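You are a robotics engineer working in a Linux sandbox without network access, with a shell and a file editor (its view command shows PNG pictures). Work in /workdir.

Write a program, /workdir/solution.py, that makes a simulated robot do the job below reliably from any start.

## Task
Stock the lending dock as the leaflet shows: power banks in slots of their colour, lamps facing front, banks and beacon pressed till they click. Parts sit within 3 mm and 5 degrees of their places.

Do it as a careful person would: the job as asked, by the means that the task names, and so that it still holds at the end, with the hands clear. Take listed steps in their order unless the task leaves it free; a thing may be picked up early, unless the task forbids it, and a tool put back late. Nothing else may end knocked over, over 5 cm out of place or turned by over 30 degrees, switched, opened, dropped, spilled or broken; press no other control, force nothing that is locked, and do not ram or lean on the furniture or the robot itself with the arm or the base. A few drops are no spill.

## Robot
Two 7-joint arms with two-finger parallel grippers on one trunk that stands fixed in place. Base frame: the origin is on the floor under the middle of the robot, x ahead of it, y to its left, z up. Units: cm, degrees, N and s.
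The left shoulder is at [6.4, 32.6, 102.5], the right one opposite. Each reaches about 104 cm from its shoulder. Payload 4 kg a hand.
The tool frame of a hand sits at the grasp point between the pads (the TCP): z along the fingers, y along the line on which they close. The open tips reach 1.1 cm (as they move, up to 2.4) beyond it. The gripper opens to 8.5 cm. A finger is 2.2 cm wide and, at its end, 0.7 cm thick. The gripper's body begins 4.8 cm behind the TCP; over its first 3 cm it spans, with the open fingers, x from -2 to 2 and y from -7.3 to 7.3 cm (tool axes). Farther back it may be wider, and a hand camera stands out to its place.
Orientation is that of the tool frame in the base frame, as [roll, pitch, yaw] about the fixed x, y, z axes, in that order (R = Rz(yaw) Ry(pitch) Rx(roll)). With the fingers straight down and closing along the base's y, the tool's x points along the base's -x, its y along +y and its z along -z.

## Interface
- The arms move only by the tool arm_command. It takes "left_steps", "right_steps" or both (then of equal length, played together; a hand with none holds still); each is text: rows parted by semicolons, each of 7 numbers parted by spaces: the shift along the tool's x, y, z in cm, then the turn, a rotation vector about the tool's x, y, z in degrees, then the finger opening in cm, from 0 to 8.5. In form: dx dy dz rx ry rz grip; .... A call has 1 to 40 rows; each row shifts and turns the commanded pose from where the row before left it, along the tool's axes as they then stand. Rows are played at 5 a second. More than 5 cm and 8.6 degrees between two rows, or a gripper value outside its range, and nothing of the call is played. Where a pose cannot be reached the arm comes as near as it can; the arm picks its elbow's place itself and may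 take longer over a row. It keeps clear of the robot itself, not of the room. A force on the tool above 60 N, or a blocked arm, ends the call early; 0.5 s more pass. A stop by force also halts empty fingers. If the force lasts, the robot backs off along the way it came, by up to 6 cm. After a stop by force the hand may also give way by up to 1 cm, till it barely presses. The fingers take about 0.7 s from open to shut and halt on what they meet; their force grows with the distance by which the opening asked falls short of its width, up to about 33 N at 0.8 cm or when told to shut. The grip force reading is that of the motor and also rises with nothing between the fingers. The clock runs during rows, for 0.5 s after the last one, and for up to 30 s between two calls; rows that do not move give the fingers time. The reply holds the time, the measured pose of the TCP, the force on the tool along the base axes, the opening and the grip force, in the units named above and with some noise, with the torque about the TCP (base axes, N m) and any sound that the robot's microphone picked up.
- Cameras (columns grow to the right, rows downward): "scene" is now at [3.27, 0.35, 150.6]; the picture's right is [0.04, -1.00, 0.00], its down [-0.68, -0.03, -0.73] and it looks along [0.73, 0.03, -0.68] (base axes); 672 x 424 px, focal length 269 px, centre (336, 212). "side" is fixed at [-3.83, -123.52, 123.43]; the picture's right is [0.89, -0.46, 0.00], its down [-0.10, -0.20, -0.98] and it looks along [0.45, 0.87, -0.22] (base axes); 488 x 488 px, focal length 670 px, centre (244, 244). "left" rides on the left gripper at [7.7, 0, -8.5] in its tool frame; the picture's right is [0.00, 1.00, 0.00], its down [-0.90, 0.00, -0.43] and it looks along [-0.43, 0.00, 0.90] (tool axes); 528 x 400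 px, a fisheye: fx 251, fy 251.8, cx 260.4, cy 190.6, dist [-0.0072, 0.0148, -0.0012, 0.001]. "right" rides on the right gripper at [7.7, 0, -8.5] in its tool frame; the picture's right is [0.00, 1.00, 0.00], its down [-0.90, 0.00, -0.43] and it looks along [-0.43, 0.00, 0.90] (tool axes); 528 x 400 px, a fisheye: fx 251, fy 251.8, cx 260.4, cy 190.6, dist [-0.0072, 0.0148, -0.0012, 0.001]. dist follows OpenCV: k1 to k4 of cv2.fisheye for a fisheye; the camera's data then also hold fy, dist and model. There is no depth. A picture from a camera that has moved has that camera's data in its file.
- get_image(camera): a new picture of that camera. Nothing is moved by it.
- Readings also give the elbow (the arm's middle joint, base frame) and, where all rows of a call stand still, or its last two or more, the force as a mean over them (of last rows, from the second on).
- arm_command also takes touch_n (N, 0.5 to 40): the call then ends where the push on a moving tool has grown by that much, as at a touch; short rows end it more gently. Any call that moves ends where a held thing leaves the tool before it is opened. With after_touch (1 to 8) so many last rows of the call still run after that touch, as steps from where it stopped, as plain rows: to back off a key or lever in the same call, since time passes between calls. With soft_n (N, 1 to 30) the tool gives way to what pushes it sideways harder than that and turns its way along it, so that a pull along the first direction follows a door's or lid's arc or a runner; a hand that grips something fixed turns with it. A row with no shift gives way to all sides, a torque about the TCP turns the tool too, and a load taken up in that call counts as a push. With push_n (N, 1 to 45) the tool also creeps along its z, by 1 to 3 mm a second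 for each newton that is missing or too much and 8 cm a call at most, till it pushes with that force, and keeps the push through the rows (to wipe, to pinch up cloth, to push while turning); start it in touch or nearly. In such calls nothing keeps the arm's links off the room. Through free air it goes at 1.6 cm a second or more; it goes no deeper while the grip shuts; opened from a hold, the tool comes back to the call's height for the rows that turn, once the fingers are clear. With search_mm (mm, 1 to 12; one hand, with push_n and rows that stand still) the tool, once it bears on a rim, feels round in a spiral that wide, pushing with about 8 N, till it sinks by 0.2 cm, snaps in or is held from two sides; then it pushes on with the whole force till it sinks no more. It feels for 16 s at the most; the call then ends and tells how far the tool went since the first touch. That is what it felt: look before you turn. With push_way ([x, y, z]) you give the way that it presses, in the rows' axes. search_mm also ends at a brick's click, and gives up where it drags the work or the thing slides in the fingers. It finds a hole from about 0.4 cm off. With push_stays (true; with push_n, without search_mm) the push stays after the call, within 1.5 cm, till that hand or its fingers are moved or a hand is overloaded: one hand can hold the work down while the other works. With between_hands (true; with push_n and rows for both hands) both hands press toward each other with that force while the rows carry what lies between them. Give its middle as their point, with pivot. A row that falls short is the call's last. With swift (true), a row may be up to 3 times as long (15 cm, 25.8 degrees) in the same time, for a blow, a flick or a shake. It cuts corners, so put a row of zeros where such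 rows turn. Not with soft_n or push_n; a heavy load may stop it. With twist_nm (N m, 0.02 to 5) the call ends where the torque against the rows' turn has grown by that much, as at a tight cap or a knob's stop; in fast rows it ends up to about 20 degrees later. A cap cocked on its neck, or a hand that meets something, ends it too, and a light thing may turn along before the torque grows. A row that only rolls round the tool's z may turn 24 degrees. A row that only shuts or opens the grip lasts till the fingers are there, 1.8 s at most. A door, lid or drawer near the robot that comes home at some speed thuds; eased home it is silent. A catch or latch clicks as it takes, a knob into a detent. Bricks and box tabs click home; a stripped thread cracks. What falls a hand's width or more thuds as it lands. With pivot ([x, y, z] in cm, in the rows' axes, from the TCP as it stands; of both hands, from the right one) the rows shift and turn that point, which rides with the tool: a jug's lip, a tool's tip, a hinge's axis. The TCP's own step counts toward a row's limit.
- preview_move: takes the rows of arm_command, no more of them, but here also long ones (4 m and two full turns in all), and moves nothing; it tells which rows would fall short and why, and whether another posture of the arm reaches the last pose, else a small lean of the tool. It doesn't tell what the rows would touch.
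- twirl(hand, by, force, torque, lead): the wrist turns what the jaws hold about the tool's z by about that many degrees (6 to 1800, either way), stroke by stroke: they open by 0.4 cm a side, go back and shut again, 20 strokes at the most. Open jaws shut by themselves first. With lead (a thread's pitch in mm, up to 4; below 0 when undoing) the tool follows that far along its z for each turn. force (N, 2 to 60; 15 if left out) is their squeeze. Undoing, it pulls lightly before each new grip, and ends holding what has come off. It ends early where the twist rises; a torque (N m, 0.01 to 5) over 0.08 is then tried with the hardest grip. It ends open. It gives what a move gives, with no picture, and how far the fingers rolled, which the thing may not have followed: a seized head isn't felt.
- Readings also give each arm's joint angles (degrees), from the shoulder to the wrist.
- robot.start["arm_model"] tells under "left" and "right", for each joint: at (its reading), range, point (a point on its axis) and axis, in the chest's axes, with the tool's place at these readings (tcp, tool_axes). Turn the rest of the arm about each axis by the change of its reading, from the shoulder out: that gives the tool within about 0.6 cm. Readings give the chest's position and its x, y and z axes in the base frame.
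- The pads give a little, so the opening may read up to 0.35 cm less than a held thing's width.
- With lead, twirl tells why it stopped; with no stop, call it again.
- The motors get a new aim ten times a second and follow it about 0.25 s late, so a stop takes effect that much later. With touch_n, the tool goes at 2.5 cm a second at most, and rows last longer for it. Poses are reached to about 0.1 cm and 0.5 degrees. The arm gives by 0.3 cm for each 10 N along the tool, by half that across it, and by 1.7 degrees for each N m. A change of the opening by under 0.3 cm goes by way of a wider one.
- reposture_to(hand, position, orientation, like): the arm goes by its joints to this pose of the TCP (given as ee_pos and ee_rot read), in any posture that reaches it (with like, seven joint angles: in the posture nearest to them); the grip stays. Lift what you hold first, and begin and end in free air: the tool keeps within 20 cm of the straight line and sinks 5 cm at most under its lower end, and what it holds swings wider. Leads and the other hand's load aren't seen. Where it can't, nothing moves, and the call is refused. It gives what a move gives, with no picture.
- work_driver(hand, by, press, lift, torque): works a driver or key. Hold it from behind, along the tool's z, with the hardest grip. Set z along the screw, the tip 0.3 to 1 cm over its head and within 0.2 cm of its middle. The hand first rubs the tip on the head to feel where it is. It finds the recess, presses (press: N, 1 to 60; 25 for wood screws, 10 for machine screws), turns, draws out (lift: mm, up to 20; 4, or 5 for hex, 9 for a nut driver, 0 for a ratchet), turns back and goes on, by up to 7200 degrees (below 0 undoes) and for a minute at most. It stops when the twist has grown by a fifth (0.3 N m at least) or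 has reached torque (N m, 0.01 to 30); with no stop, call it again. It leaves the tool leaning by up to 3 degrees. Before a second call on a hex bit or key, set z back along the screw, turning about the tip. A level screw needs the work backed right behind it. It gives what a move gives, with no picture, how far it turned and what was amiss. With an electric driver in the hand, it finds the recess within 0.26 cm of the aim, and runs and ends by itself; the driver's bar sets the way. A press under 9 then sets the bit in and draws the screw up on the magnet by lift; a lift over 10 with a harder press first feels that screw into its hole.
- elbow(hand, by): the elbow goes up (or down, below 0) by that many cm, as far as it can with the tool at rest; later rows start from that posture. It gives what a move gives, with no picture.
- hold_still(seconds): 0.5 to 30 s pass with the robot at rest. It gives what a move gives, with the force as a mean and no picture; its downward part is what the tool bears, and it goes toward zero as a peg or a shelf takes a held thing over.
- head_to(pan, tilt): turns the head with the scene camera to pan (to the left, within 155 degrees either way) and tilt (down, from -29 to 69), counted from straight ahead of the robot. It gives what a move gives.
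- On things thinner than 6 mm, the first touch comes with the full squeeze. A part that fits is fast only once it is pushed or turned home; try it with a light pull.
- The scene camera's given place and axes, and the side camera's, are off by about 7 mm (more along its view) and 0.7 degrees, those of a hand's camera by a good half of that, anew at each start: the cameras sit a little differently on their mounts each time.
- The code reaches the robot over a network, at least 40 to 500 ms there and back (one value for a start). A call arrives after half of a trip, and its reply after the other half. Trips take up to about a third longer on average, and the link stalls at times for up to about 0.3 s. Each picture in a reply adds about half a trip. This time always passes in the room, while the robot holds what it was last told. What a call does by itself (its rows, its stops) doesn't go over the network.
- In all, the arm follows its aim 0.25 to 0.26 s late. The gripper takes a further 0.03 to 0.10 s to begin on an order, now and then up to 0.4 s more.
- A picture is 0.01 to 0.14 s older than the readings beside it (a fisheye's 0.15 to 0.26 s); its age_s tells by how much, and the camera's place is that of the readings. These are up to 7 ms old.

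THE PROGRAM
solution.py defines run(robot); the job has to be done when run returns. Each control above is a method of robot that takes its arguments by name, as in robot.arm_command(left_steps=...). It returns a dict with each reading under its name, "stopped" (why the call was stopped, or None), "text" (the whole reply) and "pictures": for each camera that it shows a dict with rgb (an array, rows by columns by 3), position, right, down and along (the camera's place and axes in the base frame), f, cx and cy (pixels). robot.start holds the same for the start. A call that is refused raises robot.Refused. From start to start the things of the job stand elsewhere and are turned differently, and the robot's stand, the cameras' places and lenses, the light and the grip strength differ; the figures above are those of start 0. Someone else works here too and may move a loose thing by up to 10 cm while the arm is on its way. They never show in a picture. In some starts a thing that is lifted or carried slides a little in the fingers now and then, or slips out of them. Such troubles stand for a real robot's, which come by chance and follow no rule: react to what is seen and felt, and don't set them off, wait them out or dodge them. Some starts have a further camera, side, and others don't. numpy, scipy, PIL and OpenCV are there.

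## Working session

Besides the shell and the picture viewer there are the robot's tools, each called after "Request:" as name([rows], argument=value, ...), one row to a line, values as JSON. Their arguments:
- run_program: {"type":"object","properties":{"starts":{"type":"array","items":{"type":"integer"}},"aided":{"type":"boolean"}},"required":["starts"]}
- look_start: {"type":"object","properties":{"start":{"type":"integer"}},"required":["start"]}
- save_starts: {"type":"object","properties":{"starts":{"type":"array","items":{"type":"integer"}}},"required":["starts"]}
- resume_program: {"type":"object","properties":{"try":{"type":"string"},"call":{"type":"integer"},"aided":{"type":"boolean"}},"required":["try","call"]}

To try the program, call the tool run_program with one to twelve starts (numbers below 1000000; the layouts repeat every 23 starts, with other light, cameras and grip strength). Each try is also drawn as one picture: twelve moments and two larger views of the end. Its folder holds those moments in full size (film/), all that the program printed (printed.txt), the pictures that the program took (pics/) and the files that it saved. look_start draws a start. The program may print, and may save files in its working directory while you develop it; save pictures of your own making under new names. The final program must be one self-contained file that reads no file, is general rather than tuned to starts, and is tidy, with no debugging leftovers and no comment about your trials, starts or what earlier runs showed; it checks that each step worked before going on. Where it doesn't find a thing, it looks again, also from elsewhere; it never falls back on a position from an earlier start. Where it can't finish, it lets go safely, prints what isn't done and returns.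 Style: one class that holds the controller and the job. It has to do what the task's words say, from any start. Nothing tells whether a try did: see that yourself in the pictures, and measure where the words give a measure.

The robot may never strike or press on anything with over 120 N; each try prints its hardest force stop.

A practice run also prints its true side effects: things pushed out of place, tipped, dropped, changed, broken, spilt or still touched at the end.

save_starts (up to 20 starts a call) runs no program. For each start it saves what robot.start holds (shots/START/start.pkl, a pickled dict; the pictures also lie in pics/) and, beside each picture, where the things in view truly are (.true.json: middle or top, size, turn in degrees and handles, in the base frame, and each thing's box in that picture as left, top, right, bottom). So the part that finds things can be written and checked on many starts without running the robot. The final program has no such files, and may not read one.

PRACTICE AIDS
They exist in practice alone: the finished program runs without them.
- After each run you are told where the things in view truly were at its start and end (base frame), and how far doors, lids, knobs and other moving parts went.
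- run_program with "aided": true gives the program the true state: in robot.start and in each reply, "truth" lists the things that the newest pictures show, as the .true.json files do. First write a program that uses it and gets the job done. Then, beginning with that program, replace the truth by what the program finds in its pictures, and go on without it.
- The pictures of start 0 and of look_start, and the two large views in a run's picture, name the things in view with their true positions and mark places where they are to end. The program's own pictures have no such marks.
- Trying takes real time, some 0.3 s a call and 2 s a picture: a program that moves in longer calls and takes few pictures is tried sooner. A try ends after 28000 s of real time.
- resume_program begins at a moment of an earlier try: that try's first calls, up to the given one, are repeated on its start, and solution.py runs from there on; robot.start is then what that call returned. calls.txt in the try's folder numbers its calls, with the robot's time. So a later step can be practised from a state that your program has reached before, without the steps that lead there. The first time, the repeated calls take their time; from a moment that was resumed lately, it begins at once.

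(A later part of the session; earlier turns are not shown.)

```bash
cd /workdir; cat shots/10/pics/*.true.json | python3 -c "
import sys,re
s=sys.stdin.read()
print(re.findall(r'\{\"name\": \"leaflet.*?\}',s))"
cat > w/lib.py <<'EOF'
import numpy as np, pickle, cv2
from scipy.spatial.transform import Rotation as Rot
DOWN=np.diag([-1.,1,-1])
def rz(a): return Rot.from_euler('z',a,degrees=True).as_matrix()
def ry(a): return Rot.from_euler('y',a,degrees=True).as_matrix()
def rx(a): return Rot.from_euler('x',a,degrees=True).as_matrix()
class B:
    def __init__(s,robot):
        s.r=robot; s.last=robot.start; s.n=0
        s.grip={'left':s.last['left_opening'],'right':s.last['right_opening']}
    def pose(s,h):
        return np.array(s.last[h+'_ee_pos']),Rot.from_euler('xyz',s.last[h+'_ee_rot'],degrees=True).as_matrix()
    def rows(s,h,p,R,g,step=4.0,turn=8.0,hold=0):
        p0,R0=s.pose(h)
        rv=Rot.from_matrix(R0.T@R).as_rotvec(degrees=True)
        n=int(max(1,np.ceil(np.linalg.norm(p-p0)/step),np.ceil(np.linalg.norm(rv)/turn)))
        out=[];Rc=R0
        for i in range(n):
            d=Rc.T@(p-p0)/n
            out.append([*d,*(rv/n),g]); Rc=Rc@Rot.from_rotvec(rv/n,degrees=True).as_matrix()
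        out+=[[0,0,0,0,0,0,g]]*hold
        return '; '.join(' '.join(f'{v:.4f}' for v in r) for r in out)
    def go(s,h,p,R,g=None,step=4.0,turn=8.0,hold=0,**kw):
        if g is not None: s.grip[h]=g
        g=min(8.5,s.grip[h])
        s.last=s.r.arm_command(**{h+'_steps':s.rows(h,np.array(p,float),R,g,step,turn,hold)},**kw)
        p1,R1=s.pose(h)
        print('go',h,np.round(p,2),'->',p1,'rot err',np.round(Rot.from_matrix(R1@R.T).as_rotvec(degrees=True),2),'F',s.last[h+'_wrist_force'],'open',s.last[h+'_opening'],s.last[h+'_joint angles'],s.last['stopped'],list(s.last['pictures']),s.last['clock'])
        return s.last
    def shot(s,cam,name=None):
        r=s.r.get_image(camera=cam)
        s.n+=1
        pickle.dump(r,open(f'shot_{name or s.n}.pkl','wb'))
        return r
EOF
cat w/lib.py > solution.py; cat >> solution.py <<'EOF'
def run(robot):
    b=B(robot)
    # start 3: dock at 60.5,0
    b.go('right',[43,-35,108],DOWN)
    r=b.go('left',[62,0,103],DOWN,hold=2); print(r['text'])
    r=b.shot('left'); print(r['text'],r.keys())
    b.go('left',[60,0,92],DOWN,hold=2); b.shot('left')
    b.go('left',[60,0,92],ry(20)@DOWN,hold=2); b.shot('left')
    b.go('left',[66,0,104],ry(-20)@DOWN,hold=2); b.shot('left')
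    b.go('left',[72,6,102],ry(-25)@DOWN,hold=2); b.shot('left')
    b.go('left',[72,-6,102],ry(-25)@DOWN,hold=2); b.shot('left')
    b.go('left',[60,20,102],DOWN,hold=2); b.shot('left')
    b.go('left',[56,27,95],DOWN,hold=2); b.shot('left')
    b.go('right',[52,-22,95],DOWN,hold=2); b.shot('right')
    b.shot('scene')
EOF
```

```text
['{"name": "leaflet", "centre": [87.4, -10.1, 87.3], "size": [42.0, 19.3, 26.5], "yaw": -87.0, "tilt": 0, "foot_top_z": [74.0, 100.5], "box": [58, 254, 251, 409]}', '{"name": "leaflet", "centre": [87.4, -10.1, 87.3], "size": [42.0, 19.3, 26.5], "yaw": -87.0, "tilt": 0, "foot_top_z": [74.0, 100.5], "box": [214, 252, 469, 423]}', '{"name": "leaflet", "centre": [87.4, -10.1, 87.3], "size": [42.0, 19.3, 26.5], "yaw": -87.0, "tilt": 0, "foot_top_z": [74.0, 100.5], "box": [320, 84, 450, 177]}', '{"name": "leaflet", "centre": [87.4, -10.1, 87.3], "size": [42.0, 19.3, 26.5], "yaw": -87.0, "tilt": 0, "foot_top_z": [74.0, 100.5], "box": [271, 161, 488, 345]}']
```

Request:
run_program(starts=[3], aided=true)

```text
start 3: the program ran to its end; ended at 31 s after 20 calls; force stops 0; side effects: none; picture: runs/004_start3/film.png
truly, at the start (base frame, cm): dock sign middle [71.2, 26.3, 80.3], turned -98.0 degrees; red power bank middle [59.5, -23.9, 80.2], turned -106.0 degrees; teal power bank middle [65.3, 27.1, 80.2], turned -98.0 degrees; yellow power bank middle [54.1, 28.6, 80.2], turned 82.0 degrees; yellow power bank middle [64.8, -25.5, 80.2], turned -106.0 degrees; red power bank middle [59.7, 27.8, 80.2], turned -98.0 degrees; teal power bank middle [54.0, -22.3, 80.2], turned 74.0 degrees; ready beacon middle [48.3, -20.6, 78.5], turned -106.0 degrees; returns rack middle [62.5, 27.5, 75.6], turned -98.0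 degrees; returns rack middle [56.7, -23.1, 75.6], turned -106.0 degrees; lending dock middle [60.5, 0.0, 77.5], turned -90.0 degrees
truly, at the end (base frame, cm): dock sign middle [71.2, 26.3, 80.3], turned -98.0 degrees; red power bank middle [59.5, -23.9, 80.2], turned -106.0 degrees; teal power bank middle [65.3, 27.1, 80.2], turned -98.0 degrees; yellow power bank middle [54.1, 28.6, 80.2], turned 82.0 degrees; yellow power bank middle [64.8, -25.5, 80.2], turned -106.0 degrees; red power bank middle [59.7, 27.8, 80.2], turned -98.0 degrees; teal power bank middle [54.0, -22.3, 80.2], turned 74.0 degrees; ready beacon middle [48.3, -20.6, 78.5], turned -106.0 degrees; returns rack middle [56.7, -23.1, 75.6], turned -106.0 degrees; returns rack middle [62.5, 27.5, 75.6], turned -98.0 degrees; lending dock middle [60.5, 0.0, 77.5], turned -90.0 degrees
] -> [ 42.97 -34.95 107.79] rot err [ 0.1 -0.1  0. ] F [0.8, 0.0, 0.3] open 8.5 [-35.6, 11.4, -39.5, 90.6, 7.2, 80.5, 175.4] None [] 2.1
go left [ 62   0 103] -> [ 6.2070e+01 -9.0000e-02  1.0277e+02] rot err [0. 0. 0.] F [-1.0, -0.4, -1.2] open 8.52 [25.4, 57.3, -31.9, 20.8, 27.4, 104.6, 143.4] None [] 5.2
clock: 5.2
left_ee_pos: [62.07, -0.09, 102.77]
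left_ee_rot: [180.0, 0.0, -180.0]
left_wrist_force: [-1.0, -0.4, -1.2]
left_mean force: [-0.07, -0.25, 0.15]
left_wrist_torque: [-0.03, 0.0, 0.04]
left_opening: 8.52
left_finger_force: 0.0
left_joint angles: [25.4, 57.3, -31.9, 20.8, 27.4, 104.6, 143.4]
left_elbow: [38.03, 18.46, 125.44]
right_ee_pos: [42.99, -34.96, 107.76]
right_ee_rot: [180.0, 0.0, -180.0]
right_wrist_force: [0.2, 0.3, -0.4]
right_mean force: [0.04, 0.23, 0.21]
right_wrist_torque: [0.01, -0.01, 0.01]
right_opening: 8.5
right_finger_force: 0.1
right_joint angles: [-35.4, 11.5, -39.4, 90.6, 7.4, 80.5, 175.2]
right_elbow: [12.01, -38.28, 143.59]
left joints allow a turn about the tool's z of: [30.0, -320.0]
chest position: [-0.01, 0.0, 102.48]
chest axes: [[1.0, 0.0, 0.0], [0.0, 1.0, 0.0], [0.0, 0.0, 1.0]]
head pan, tilt: [3.9, 51.3]
taken dict_keys(['stopped', 'text', 'taken', 'truth', 'pictures'])
go left [60  0 92] -> [60.12  0.31 92.14] rot err [0. 0. 0.] F [0.5, 0.9, 0.1] open 8.52 [19.2, 54.1, -32.9, 50.2, 26.4, 81.5, 135.9] None [] 7.8
go left [60  0 92] -> [60.09 -0.2  91.81] rot err [-0.1  -3.8  -0.07] F [0.4, 0.4, -0.4] open 8.52 [26.8, 74.4, -44.3, 4.1, 34.7, 116.5, 147.4] None [] 10.5
go left [ 66   0 104] -> [ 66.     0.16 103.71] rot err [-0.09  0.2  -0.03] F [-0.9, -0.5, 0.2] open 8.52 [17.5, 47.6, -44.5, 49.2, 46.3, 79.6, 129.4] None [] 13.9
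go left [ 72   6 102] -> [ 71.88   6.11 102.12] rot err [ 0.09 -0.1   0.24] F [0.0, -0.3, -0.4] open 8.52 [10.3, 47.7, -43.2, 53.9, 48.8, 70.1, 132.3] None [] 16.5
go left [ 72  -6 102] -> [ 72.09  -6.26 102.05] rot err [ 0.   0.1 -0.2] F [-0.6, 0.4, -0.1] open 8.52 [29.1, 59.1, -38.7, 25.8, 50.5, 82.0, 135.3] None [] 19.5
go left [ 60  20 102] -> [ 59.76  19.91 102.23] rot err [-0.1 -0.1 -0.1] F [-0.3, -0.3, 0.5] open 8.52 [-9.2, 43.7, -52.7, 60.8, 33.4, 89.1, 145.2] None [] 23.1
go left [56 27 95] -> [56.15 26.87 94.88] rot err [-0.1 -0.2 -0.1] F [-0.9, 0.4, -0.6] open 8.52 [-22.3, 41.6, -53.5, 81.5, 33.8, 73.6, 146.3] None [] 25.8
go right [ 52 -22  95] -> [ 51.85 -21.94  95.09] rot err [0. 0. 0.] F [-0.4, -0.2, -0.5] open 8.5 [-10.0, 31.9, -37.1, 88.6, 20.3, 66.4, 148.8] None [] 29.0
```

```bash
cd /workdir; ls -R runs/004_start3; cat runs/004_start3/calls.txt | cut -c1-200; head -c 1200 runs/004_start3/printed.txt; python3 -c "
import cv2,glob,numpy as np
fs=sorted(glob.glob('runs/004_start3/pics/*.png'))
fs=[f for f in fs if '000' not in f.split('/')[-1][:3] and 'scene' not in f]
print(fs)
ims=[cv2.imread(f)[::-1,::-1] for f in fs]
cv2.imwrite('w/a.png',np.vstack([np.hstack(ims[i*3:i*3+3]) for i in range(3)]))
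"
```

```text
runs/004_start3:
calls.txt
film
film.png
pics
printed.txt
shot_1.pkl
shot_10.pkl
shot_2.pkl
shot_3.pkl
shot_4.pkl
shot_5.pkl
shot_6.pkl
shot_7.pkl
shot_8.pkl
shot_9.pkl
solution.py

runs/004_start3/film:
00_0s.png
01_5s.png
02_5s.png
03_11s.png
04_17s.png
05_17s.png
06_23s.png
07_23s.png
08_29s.png
09_30s.png
10_30s.png
11_31s.png

runs/004_start3/pics:
000_left.json
000_left.png
000_right.json
000_right.png
000_scene.json
000_scene.png
000_side.json
000_side.png
004_left.json
004_left.png
006_left.json
006_left.png
009_left.json
009_left.png
011_left.json
011_left.png
014_left.json
014_left.png
016_left.json
016_left.png
019_left.json
019_left.png
021_left.json
021_left.png
024_right.json
024_right.png
025_scene.json
025_scene.png
1 2.1 s arm_command
2 5.2 s arm_command
3 5.6 s get_image
4 7.8 s arm_command
5 8.2 s get_image
6 10.5 s arm_command
7 11.0 s get_image
8 13.9 s arm_command
9 14.3 s get_image
10 16.5 s arm_command
11 16.9 s get_image
12 19.5 s arm_command
13 19.9 s get_image
14 23.1 s arm_command
15 23.6 s get_image
16 25.8 s arm_command
17 26.2 s get_image
18 29.0 s arm_command
19 29.5 s get_image
20 30.1 s get_image
go right [ 43 -35 108] -> [ 42.97 -34.95 107.79] rot err [ 0.1 -0.1  0. ] F [0.8, 0.0, 0.3] open 8.5 [-35.6, 11.4, -39.5, 90.6, 7.2, 80.5, 175.4] None [] 2.1
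go left [ 62   0 103] -> [ 6.2070e+01 -9.0000e-02  1.0277e+02] rot err [0. 0. 0.] F [-1.0, -0.4, -1.2] open 8.52 [25.4, 57.3, -31.9, 20.8, 27.4, 104.6, 143.4] None [] 5.2
clock: 5.2
left_ee_pos: [62.07, -0.09, 102.77]
left_ee_rot: [180.0, 0.0, -180.0]
left_wrist_force: [-1.0, -0.4, -1.2]
left_mean force: [-0.07, -0.25, 0.15]
left_wrist_torque: [-0.03, 0.0, 0.04]
left_opening: 8.52
left_finger_force: 0.0
left_joint angles: [25.4, 57.3, -31.9, 20.8, 27.4, 104.6, 143.4]
left_elbow: [38.03, 18.46, 125.44]
right_ee_pos: [42.99, -34.96, 107.76]
right_ee_rot: [180.0, 0.0, -180.0]
right_wrist_force: [0.2, 0.3, -0.4]
right_mean force: [0.04, 0.23, 0.21]
right_wrist_torque: [0.01, -0.01, 0.01]
right_opening: 8.5
right_finger_force: 0.1
right_joint angles: [-35.4, 11.5, -39.4, 90.6, 7.4, 80.5, 175.2]
right_elbow: [12.01, -38.28, 143.59]
left joints allow a turn about the tool's z of: [30.0, -320.0]
chest position: [-0.01, 0.0, 102.48]
chest axes: [[1.0, 0.0, 0.0], [0.0, 1.0, 0.0], [0.0, 0.0, 1.0]]
head pan, tilt: [3.9, 51.3]
taken dict_k['runs/004_start3/pics/004_left.png', 'runs/004_start3/pics/006_left.png', 'runs/004_start3/pics/009_left.png', 'runs/004_start3/pics/011_left.png', 'runs/004_start3/pics/014_left.png', 'runs/004_start3/pics/016_left.png', 'runs/004_start3/pics/019_left.png', 'runs/004_start3/pics/021_left.png', 'runs/004_start3/pics/024_right.png']
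```

View /workdir/w/a.png

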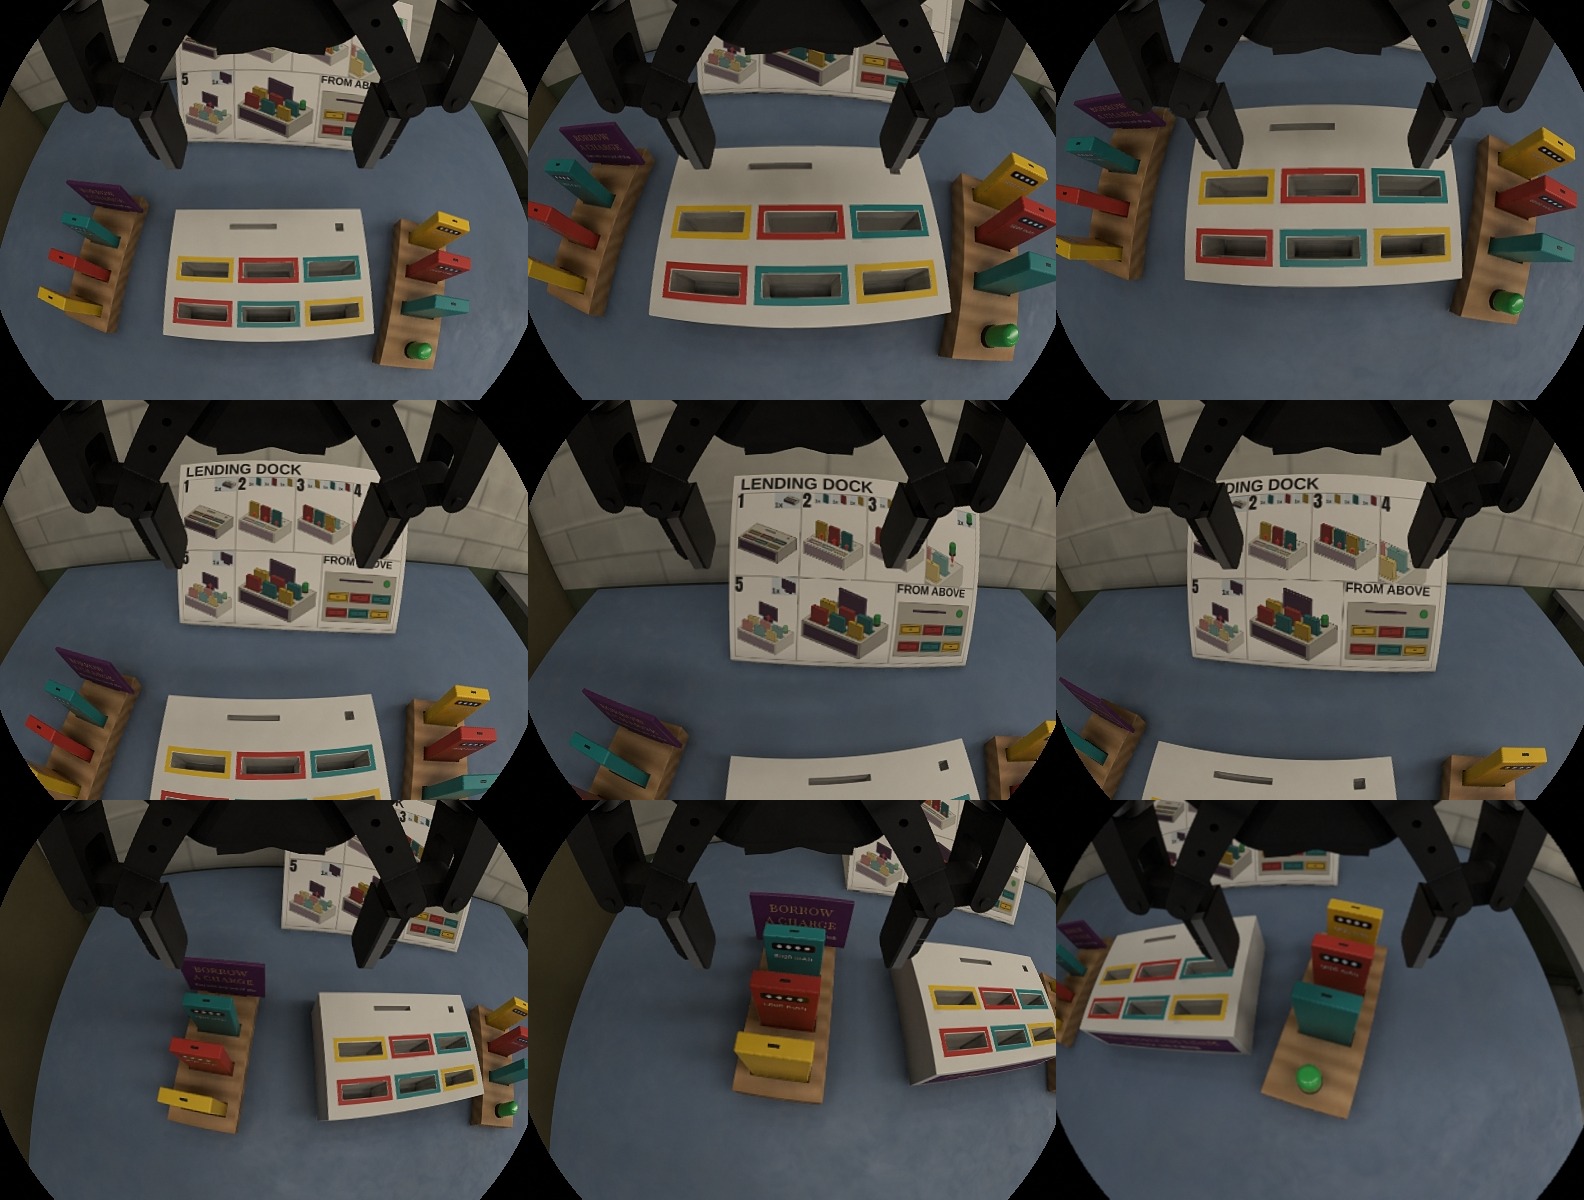

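```bash
cd /workdir; python3 -c "
import cv2,glob,numpy as np
a=cv2.imread('runs/004_start3/pics/014_left.png')[::-1,::-1][65:275,190:460]
b=cv2.imread('runs/004_start3/pics/016_left.png')[::-1,::-1][65:275,125:395]
f=lambda a:cv2.resize(np.clip(a*1.6,0,255).astype('u1'),None,fx=4,fy=4,interpolation=cv2.INTER_CUBIC)
cv2.imwrite('w/a.png',np.vstack([f(a),f(b)]))
"
```

```text
(no output)
```

View /workdir/w/a.png

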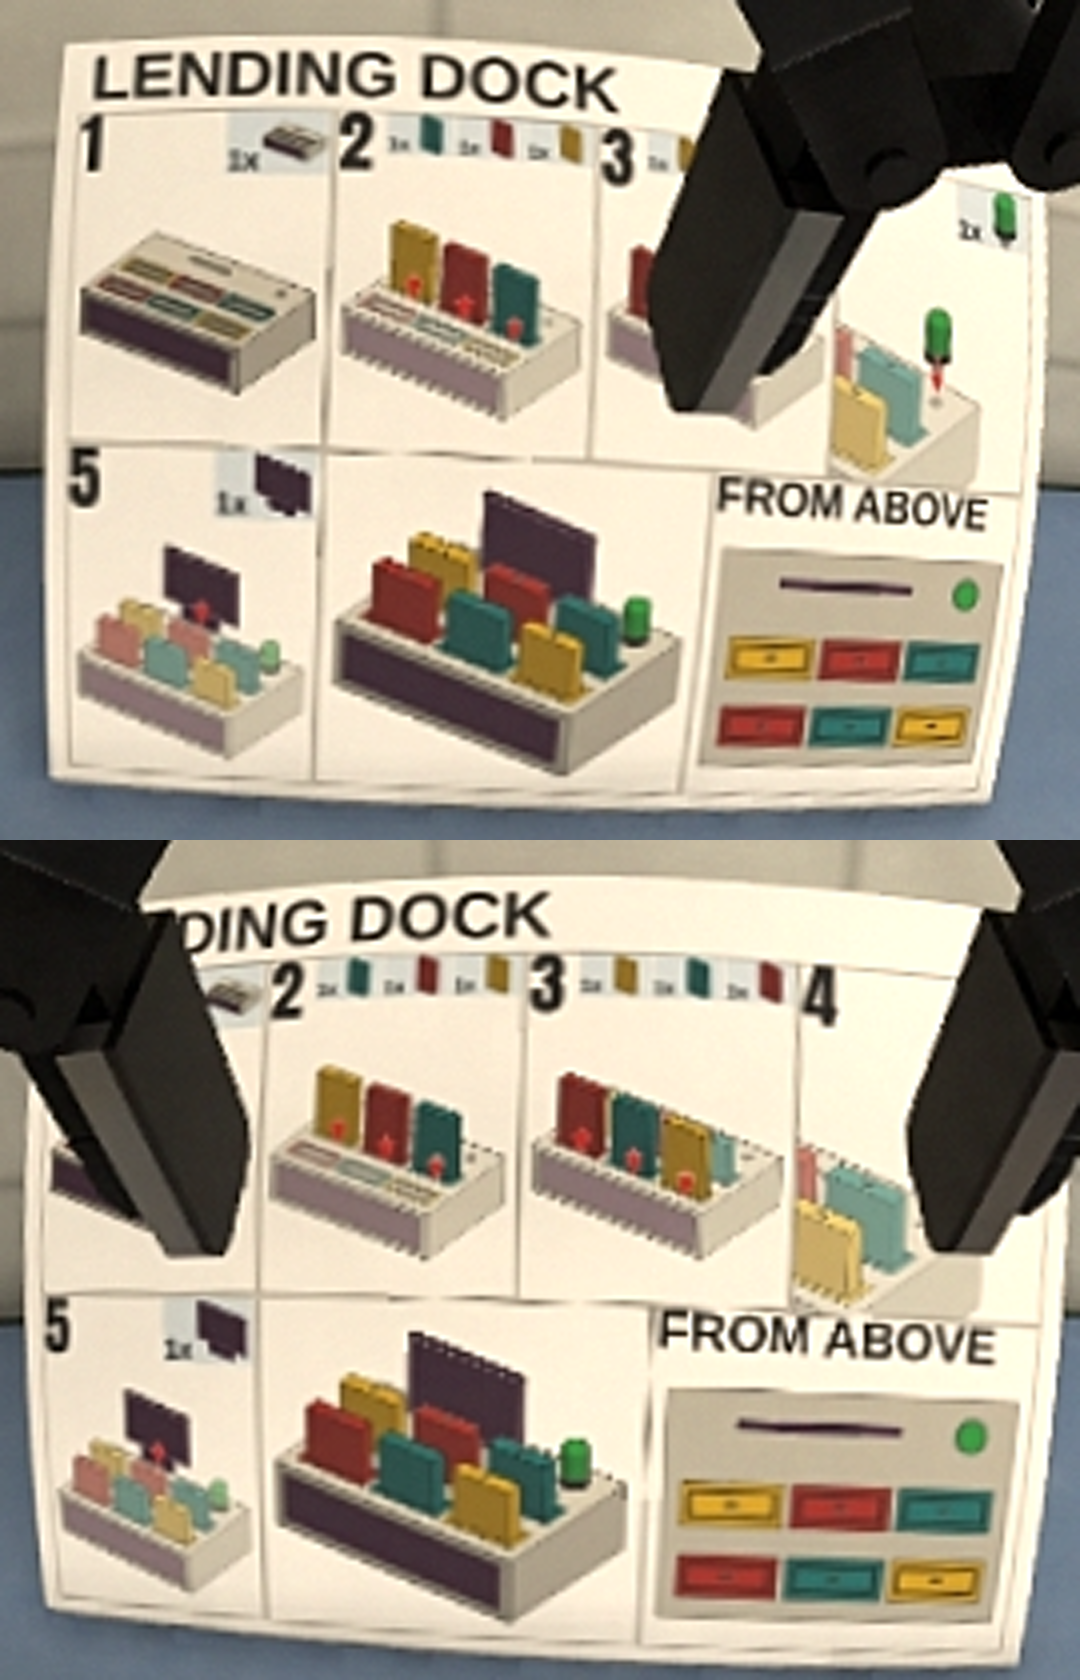

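View /workdir/runs/004_start3/film.png

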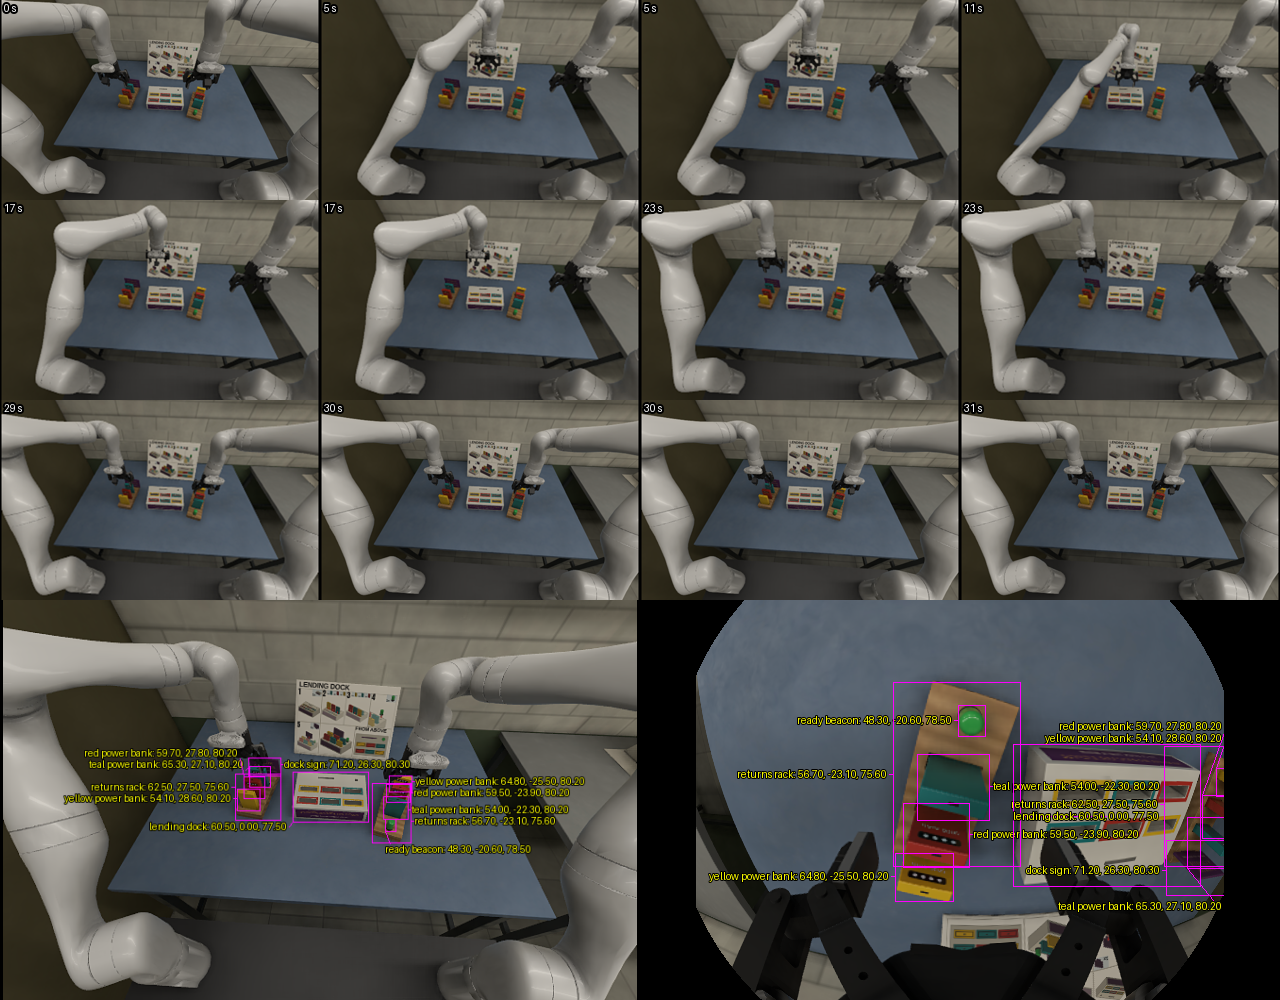

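```bash
cd /workdir; cat > w/cam.py <<'EOF'
import numpy as np, cv2, pickle
def project(c,P):
    P=np.asarray(P,float)
    M=np.array([c['right'],c['down'],c['along']])
    q=(P-np.asarray(c['position']))@M.T
    if 'dist' in c:
        r=np.hypot(q[...,0],q[...,1])+1e-12; th=np.arctan2(r,q[...,2]); k=c['dist']; t2=th*th
        s=th*(1+t2*(k[0]+t2*(k[1]+t2*(k[2]+t2*k[3]))))/r
        return np.stack([c['cx']+c['f']*s*q[...,0],c['cy']+c['fy']*s*q[...,1]],-1)
    return np.stack([c['cx']+c['f']*q[...,0]/q[...,2],c['cy']+c['f']*q[...,1]/q[...,2]],-1)
def rect(c,o,u,v,w,h,res=0.04):
    a,b=np.meshgrid(np.arange(-w/2,w/2,res),np.arange(-h/2,h/2,res))
    P=np.array(o)+a[...,None]*np.array(u)+b[...,None]*np.array(v)
    uv=project(c,P).astype('f4')
    return cv2.remap(c['rgb'],uv[...,0],uv[...,1],cv2.INTER_CUBIC)
EOF
python3 -c "
import sys; sys.path.insert(0,'w')
from cam import *
out=[]
for i in (2,3):
    r=pickle.load(open(f'runs/004_start3/shot_{i}.pkl','rb'))
    c=r['pictures']['left']
    im=rect(c,[60.5,0,81],[0,-1,0],[-1,0,0],30,20,0.025)
    im=np.clip(im*1.5,0,255).astype('u1')
    for k in range(0,1200,40): im[:6,k]=255; im[397:403,k]=(255,0,255)
    for k in range(0,800,40): im[k,:6]=255; im[k,597:603]=(255,0,255)
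    out.append(im)
print(r['truth'],r['taken'])
cv2.imwrite('w/a.png',np.vstack(out)[:,:,::-1])
"
```

```text
[{'name': 'dock sign', 'centre': [71.2, 26.3, 80.3], 'size': [12.0, 0.6, 10.0], 'yaw': -98.0, 'tilt': 0, 'foot_top_z': [75.3, 85.3]}, {'name': 'red power bank', 'centre': [59.5, -23.9, 80.2], 'size': [6.0, 1.7, 10.8], 'yaw': -106.0, 'tilt': 0, 'foot_top_z': [74.8, 85.6]}, {'name': 'teal power bank', 'centre': [65.3, 27.1, 80.2], 'size': [6.0, 1.7, 10.8], 'yaw': -98.0, 'tilt': 0, 'foot_top_z': [74.8, 85.6]}, {'name': 'yellow power bank', 'centre': [54.1, 28.6, 80.2], 'size': [6.0, 1.7, 10.8], 'yaw': 82.0, 'tilt': 0, 'foot_top_z': [74.8, 85.6]}, {'name': 'yellow power bank', 'centre': [64.8, -25.5, 80.2], 'size': [6.0, 1.7, 10.8], 'yaw': -106.0, 'tilt': 0, 'foot_top_z': [74.8, 85.6]}, {'name': 'red power bank', 'centre': [59.7, 27.8, 80.2], 'size': [6.0, 1.7, 10.8], 'yaw': -98.0, 'tilt': 0, 'foot_top_z': [74.8, 85.6]}, {'name': 'teal power bank', 'centre': [54.0, -22.3, 80.2], 'size': [6.0, 1.7, 10.8], 'yaw': 74.0, 'tilt': 0, 'foot_top_z': [74.8, 85.6]}, {'name': 'ready beacon', 'centre': [48.3, -20.6, 78.5], 'size': [2.6, 2.6, 5.4], 'yaw': -106.0, 'tilt': 0, 'foot_top_z': [75.8, 81.2]}, {'name': 'lending dock', 'centre': [60.5, 0.0, 77.5], 'size': [26.0, 17.0, 7.0], 'yaw': -90.0, 'tilt': 0, 'foot_top_z': [74.0, 81.0]}, {'name': 'returns rack', 'centre': [56.7, -23.1, 75.6], 'size': [9.6, 23.0, 3.2], 'yaw': -106.0, 'tilt': 0, 'foot_top_z': [74.0, 77.2]}, {'name': 'returns rack', 'centre': [62.5, 27.5, 75.6], 'size': [9.6, 23.0, 3.2], 'yaw': -98.0, 'tilt': 0, 'foot_top_z': [74.0, 77.2]}, {'name': 'leaflet', 'centre': [95.3, -4.4, 87.3], 'size': [42.0, 19.3, 26.5], 'yaw': -94.0, 'tilt': 0, 'foot_top_z': [74.0, 100.5]}] 
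```

View /workdir/w/a.png

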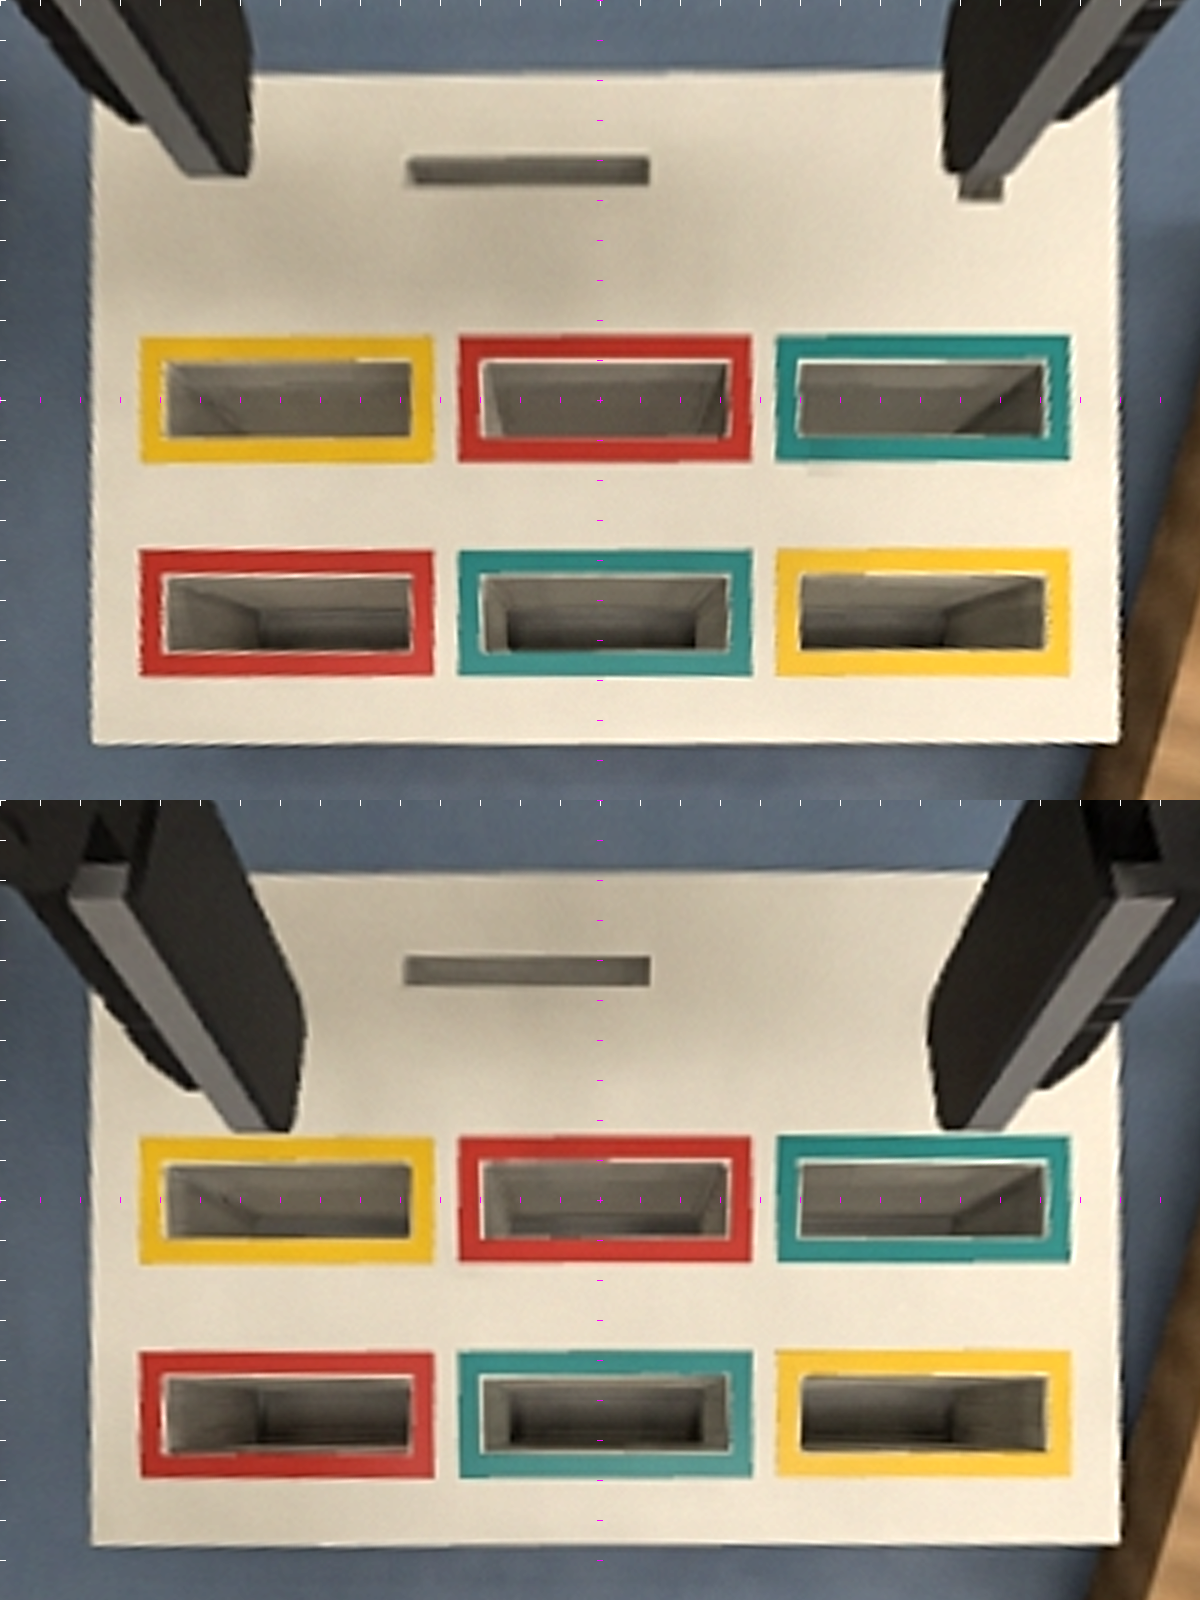

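```bash
cd /workdir; cat > w/layouts.py <<'EOF'
import json,glob,numpy as np
def layout(s):
    T={}
    for f in glob.glob(f'/workdir/shots/{s}/pics/*.true.json'):
        for th in json.load(open(f))['things']:
            T[(th['name'],tuple(th['centre']))]=th
    th=list(T.values())
    dock=[t for t in th if t['name']=='lending dock']
    d=np.array(dock[0]['centre'][:2]) if dock else np.array([65.5,5.])
    items=[t for t in th if any(k in t['name'] for k in ['bank','sign','beacon'])]
    return d,items,th
EOF
cat > w/reach.py <<'EOF'
import sys; sys.path.insert(0,'w')
from layouts import *
from lib import *
def dist(h,p,z):
    W=np.array(p)-30.95*z
    S=np.array([6,33*(1 if h=='L' else -1),102.48])
    return np.linalg.norm(W-S)
slots={'yellow':[(0.2,8),(-5.2,-8)],'red':[(0.2,0),(-5.2,8)],'teal':[(0.2,-8),(-5.2,0)],'dock':[(6,2)],'ready':[(5.8,-9.5)]}
LIM=72
for s in range(23):
    d,items,_=layout(s)
    print('start',s,d)
    for t in sorted(items,key=lambda t:(t['centre'][1]<d[1],t['centre'][0])):
        k=t['name'].split()[0]; side='L' if t['centre'][1]>d[1] else 'R'
        sl=slots[k][0] if len(slots[k])==1 else slots[k][{'Lyellow':0,'Lred':1,'Lteal':1,'Ryellow':1,'Rred':0,'Rteal':0}[side+k]]
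        Ro=rz(t['yaw']+90)
        top=t['foot_top_z'][1]
        out=[]
        for h in (side,'LR'.replace(side,'')):
          for ty in 'AB':
            if k=='dock' and ty=='B': out.append('--');continue
            best=None
            for th in sorted(range(-60,61,5),key=abs):
                z=(rx(th) if ty=='A' else ry(th))@np.array([0,0,-1.])
                p1=[*t['centre'][:2],top-0.8+3]
                p2=[*(d+sl),81+t['size'][2]-0.8+0.7]
                if max(dist(h,p1,Ro@z),dist(h,p2,z))<LIM: best=th;break
            out.append(f'{h}{ty}{best}')
        if not out[0].endswith('A0'): print('   ',side,k,out)
EOF
python3 w/reach.py
```

```text
start 0 [65.5  5. ]
    L dock ['LA-10', '--', 'RANone', '--']
    R ready ['RA5', 'RB-5', 'LA-20', 'LB-25']
    R red ['RA10', 'RB-5', 'LA-45', 'LB-50']
    R yellow ['RANone', 'RB-10', 'LANone', 'LBNone']
start 1 [ 60.5 -10. ]
    L dock ['LA-15', '--', 'RA15', '--']
start 2 [70.5  5. ]
    L dock ['LA-40', '--', 'RANone', '--']
    R ready ['RA35', 'RB-15', 'LA-50', 'LB-20']
    R teal ['RA10', 'RB-5', 'LANone', 'LBNone']
    R red ['RA25', 'RB-15', 'LA-30', 'LB-30']
start 3 [60.5  0. ]
start 4 [55.5 10. ]
start 5 [ 60.5 -10. ]
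    L dock ['LA-15', '--', 'RANone', '--']
start 6 [ 70.5 -10. ]
    L yellow ['LA-20', 'LB-10', 'RA15', 'RBNone']
    L teal ['LA-15', 'LB-10', 'RANone', 'RB-15']
    L dock ['LANone', '--', 'RANone', '--']
    R ready ['RA15', 'RB-5', 'LANone', 'LBNone']
start 7 [60.5  0. ]
start 8 [55.5  0. ]
start 9 [ 60.5 -10. ]
    L dock ['LA-15', '--', 'RA25', '--']
start 10 [55.5  0. ]
start 11 [ 55.5 -10. ]
start 12 [60.5  0. ]
start 13 [55.5  0. ]
start 14 [65.5 -5. ]
    L dock ['LANone', '--', 'RA30', '--']
    R yellow ['RA15', 'RB-10', 'LANone', 'LBNone']
start 15 [ 60.5 -10. ]
    L dock ['LA-15', '--', 'RA15', '--']
start 16 [60.5 -5. ]
    L dock ['LA-5', '--', 'RANone', '--']
start 17 [60.5 10. ]
    R red ['RA5', 'RB-5', 'LA-60', 'LB-30']
    R yellow ['RA20', 'RB-5', 'LANone', 'LB-40']
start 18 [70.5 10. ]
    L dock ['LA-35', '--', 'RANone', '--']
    R ready ['RA40', 'RB-20', 'LA-40', 'LB-15']
    R teal ['RA20', 'RB-10', 'LANone', 'LBNone']
    R red ['RA35', 'RB-20', 'LA-20', 'LB-10']
start 19 [60.5  5. ]
    L dock ['LA10', '--', 'RANone', '--']
start 20 [ 55.5 -10. ]
start 21 [ 70.5 -10. ]
    L yellow ['LA-20', 'LB-10', 'RA15', 'RBNone']
    L teal ['LA-15', 'LB-10', 'RANone', 'RB-20']
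    L dock ['LANone', '--', 'RANone', '--']
    R ready ['RA15', 'RB-5', 'LANone', 'LBNone']
    R yellow ['RA-5', 'RB-5', 'LA-60', 'LBNone']
start 22 [55.5  5. ]
```

```bash
cd /workdir; cat w/lib.py > solution.py; cat >> solution.py <<'EOF'
def run(robot):
    b=B(robot)
    def raw(h,rows,**kw):
        b.last=robot.arm_command(**{h+'_steps':rows},**kw)
        r=b.last
        print('raw',rows[:60],kw,r[h+'_ee_pos'],r[h+'_ee_rot'],r[h+'_wrist_force'],r.get(h+'_mean force'),r[h+'_opening'],r[h+'_finger_force'],r['stopped'],r['clock'])
        return r
    b.go('right',[43,-35,108],DOWN)
    R=rz(-8)@DOWN
    b.go('left',[59.7,27.8,95],R,hold=2)
    for i in range(3): raw('left','0 0 0 0 0 0 8.5')
    for d in ['0.05 0 0','0.05 0 0','0.05 0 0','-0.05 0 0','-0.05 0 0','-0.05 0 0','0 0.05 0','0 0.05 0','0 -0.05 0','0 -0.05 0','0 0 1','0 0 1','0 0 -1','0 0 -1']:
        raw('left',d+' 0 0 0 8.5')
    print(robot.preview_move(left_steps='0 0 0 0 0 90 8.5; 0 0 0 0 0 -200 8.5; 0 40 0 0 0 0 8.5; 30 0 0 0 0 0 8.5'))
    b.go('left',[59.7,27.8,88],R,hold=1)
    b.go('left',[59.7,27.8,88],R,hold=1)
    b.shot('left')
    raw('left','0 0 1.6 0 0 0 8.5; 0 0 1.6 0 0 0 8.5')
    b.go('left',[59.7,27.8,84.6],R,hold=1)
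    b.shot('left')
    print(raw('left','0 0 0 0 0 0 0')['text'])
    b.grip['left']=0
    print(b.shot('left')['truth'][:])
    print(raw('left','0 0 -1 0 0 0 0;0 0 -1 0 0 0 0;0 0 -2 0 0 0 0;0 0 -2 0 0 0 0;0 0 -3 0 0 0 0')['text'])
    b.shot('left')
    b.go('left',[60.7,0,92.5],DOWN,hold=1)
    b.go('left',[60.7,0,91.5],DOWN,hold=1)
    b.go('left',[60.7,0,91.5],DOWN,hold=1)
    print([t for t in b.shot('left')['truth'] if 'red' in t['name']])
    b.go('right',[45,-12,90],rz(40)@ry(-45)@DOWN,hold=1)
    b.shot('right')
    for i in range(16):
        r=raw('left','0 0 0.25 0 0 0 0;0 0 0.25 0 0 0 0;0 0 0 0 0 0 0;0 0 0 0 0 0 0',touch_n=25)
        print([l for l in r['text'].split('\n') if not any(l.startswith(k) for k in ['left_','right_','chest','head','clock'])])
        if r['stopped']: break
    print(r['text'])
    print([t for t in b.shot('left')['truth'] if 'red' in t['name']])
    b.shot('right')
    raw('left','0 0 0 0 0 0 6.8')
    b.shot('right')
    raw('left','0 0 -3 0 0 0 6.8;0 0 -3 0 0 0 6.8')
    print([t for t in b.shot('left')['truth'] if 'red' in t['name']])
EOF
```

```text
(no output)
```

Request:
run_program(starts=[3], aided=true)

```text
start 3: the program ran to its end; ended at 83 s after 58 calls; force stops 0; side effects: none; picture: runs/005_start3/film.png
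truly, at the start (base frame, cm): dock sign middle [71.2, 26.3, 80.3], turned -98.0 degrees; red power bank middle [59.5, -23.9, 80.2], turned -106.0 degrees; teal power bank middle [65.3, 27.1, 80.2], turned -98.0 degrees; yellow power bank middle [54.1, 28.6, 80.2], turned 82.0 degrees; yellow power bank middle [64.8, -25.5, 80.2], turned -106.0 degrees; red power bank middle [59.7, 27.8, 80.2], turned -98.0 degrees; teal power bank middle [54.0, -22.3, 80.2], turned 74.0 degrees; ready beacon middle [48.3, -20.6, 78.5], turned -106.0 degrees; returns rack middle [62.5, 27.5, 75.6], turned -98.0 degrees; returns rack middle [56.7, -23.1, 75.6], turned -106.0 degrees; lending dock middle [60.5, 0.0, 77.5], turned -90.0 degrees
truly, at the end (base frame, cm): dock sign middle [71.2, 26.3, 80.3], turned -98.0 degrees; red power bank middle [59.5, -23.9, 80.2], turned -106.0 degrees; teal power bank middle [65.3, 27.1, 80.2], turned -98.0 degrees; yellow power bank middle [54.1, 28.6, 80.2], turned 82.0 degrees; yellow power bank middle [64.8, -25.5, 80.2], turned -106.0 degrees; red power bank middle [60.7, 0.0, 80.8], turned -90.0 degrees; teal power bank middle [54.0, -22.3, 80.2], turned 74.0 degrees; ready beacon middle [48.3, -20.6, 78.5], turned -106.0 degrees; lending dock middle [60.5, 0.0, 77.5], turned -90.0 degrees; returns rack middle [56.7, -23.1, 75.6], turned -106.0 degrees; returns rack middle [62.5, 27.5, 75.6], turned -98.0 degrees; leaflet middle [95.3, -4.4, 87.3], turned -94.0 degrees
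eft joints allow a turn about the tool's z of: [50.0, -350.0]", 'heard: snap']
raw 0 0 0.25 0 0 0 0;0 0 0.25 0 0 0 0;0 0 0 0 0 0 0;0 0 0 0 0 0  {'touch_n': 25} [60.69, -0.02, 85.25] [180.0, 0.1, 179.9] [-7.7, 7.3, 9.6] [-7.26, 6.98, 9.11] 6.0 35.0 None 73.0
["left joints allow a turn about the tool's z of: [50.0, -350.0]"]
raw 0 0 0.25 0 0 0 0;0 0 0.25 0 0 0 0;0 0 0 0 0 0 0;0 0 0 0 0 0  {'touch_n': 25} [60.69, -0.02, 85.24] [180.0, 0.1, 179.9] [-9.1, 8.2, 17.1] [-8.57, 7.38, 15.85] 6.0 34.9 None 74.7
["left joints allow a turn about the tool's z of: [50.0, -350.0]"]
raw 0 0 0.25 0 0 0 0;0 0 0.25 0 0 0 0;0 0 0 0 0 0 0;0 0 0 0 0 0  {'touch_n': 25} [60.69, -0.02, 85.24] [-180.0, 0.3, 179.9] [-10.2, 7.2, 23.1] [-10.16, 7.68, 23.46] 6.0 34.4 None 76.6
["left joints allow a turn about the tool's z of: [50.0, -350.0]"]
clock: 76.6
left_ee_pos: [60.69, -0.02, 85.24]
left_ee_rot: [-180.0, 0.3, 179.9]
left_wrist_force: [-10.2, 7.2, 23.1]
left_mean force: [-10.16, 7.68, 23.46]
left_wrist_torque: [0.08, 0.34, 0.06]
left_opening: 6.0
left_finger_force: 34.4
left_joint angles: [19.3, 58.2, -31.0, 54.5, 27.4, 73.1, 134.8]
left_elbow: [39.95, 21.71, 124.94]
right_ee_pos: [44.86, -11.85, 89.92]
right_ee_rot: [-179.9, 44.9, -139.9]
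right_wrist_force: [-0.2, -0.9, -0.5]
right_mean force: [-0.07, -0.03, 0.24]
right_wrist_torque: [0.02, 0.0, 0.02]
right_opening: 8.5
right_finger_force: 0.0
right_joint angles: [14.2, 20.2, -4.0, 143.4, 30.3, -29.5, 170.1]
right_elbow: [20.15, -30.05, 141.94]
left joints allow a turn about the tool's z of: [50.0, -350.0]
chest position: [-0.07, 0.01, 102.47]
chest axes: [[1.0, 0.0, 0.0007], [0.0, 1.0, -0.0002], [-0.0007, 0.0002, 1.0]]
head pan, tilt: [3.9, 51.3]
[{'name': 'red power bank', 'centre': [59.5, -23.9, 80.2], 'size': [6.0, 1.7, 10.8], 'yaw': -106.0, 'tilt': 0, 'foot_top_z': [74.8, 85.6]}, {'name': 'red power bank', 'centre': [60.7, 0.0, 80.8], 'size': [6.0, 1.7, 10.8], 'yaw': -90.0, 'tilt': 0, 'foot_top_z': [75.4, 86.2]}]
raw 0 0 0 0 0 0 6.8 {} [60.69, -0.02, 85.25] [-179.9, 0.3, 179.9] [-0.2, -0.3, 0.4] [-0.42, -0.1, -0.1] 6.82 0.0 None 80.1
raw 0 0 -3 0 0 0 6.8;0 0 -3 0 0 0 6.8 {} [60.3, 0.03, 89.52] [179.7, 0.0, 179.8] [-0.4, 0.6, -0.1] None 6.82 0.0 None 82.4
[{'name': 'red power bank', 'centre': [59.5, -23.9, 80.2], 'size': [6.0, 1.7, 10.8], 'yaw': -106.0, 'tilt': 0, 'foot_top_z': [74.8, 85.6]}, {'name': 'red power bank', 'centre': [60.7, 0.0, 80.8], 'size': [6.0, 1.7, 10.8], 'yaw': -90.0, 'tilt': 0, 'foot_top_z': [75.4, 86.2]}]
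```

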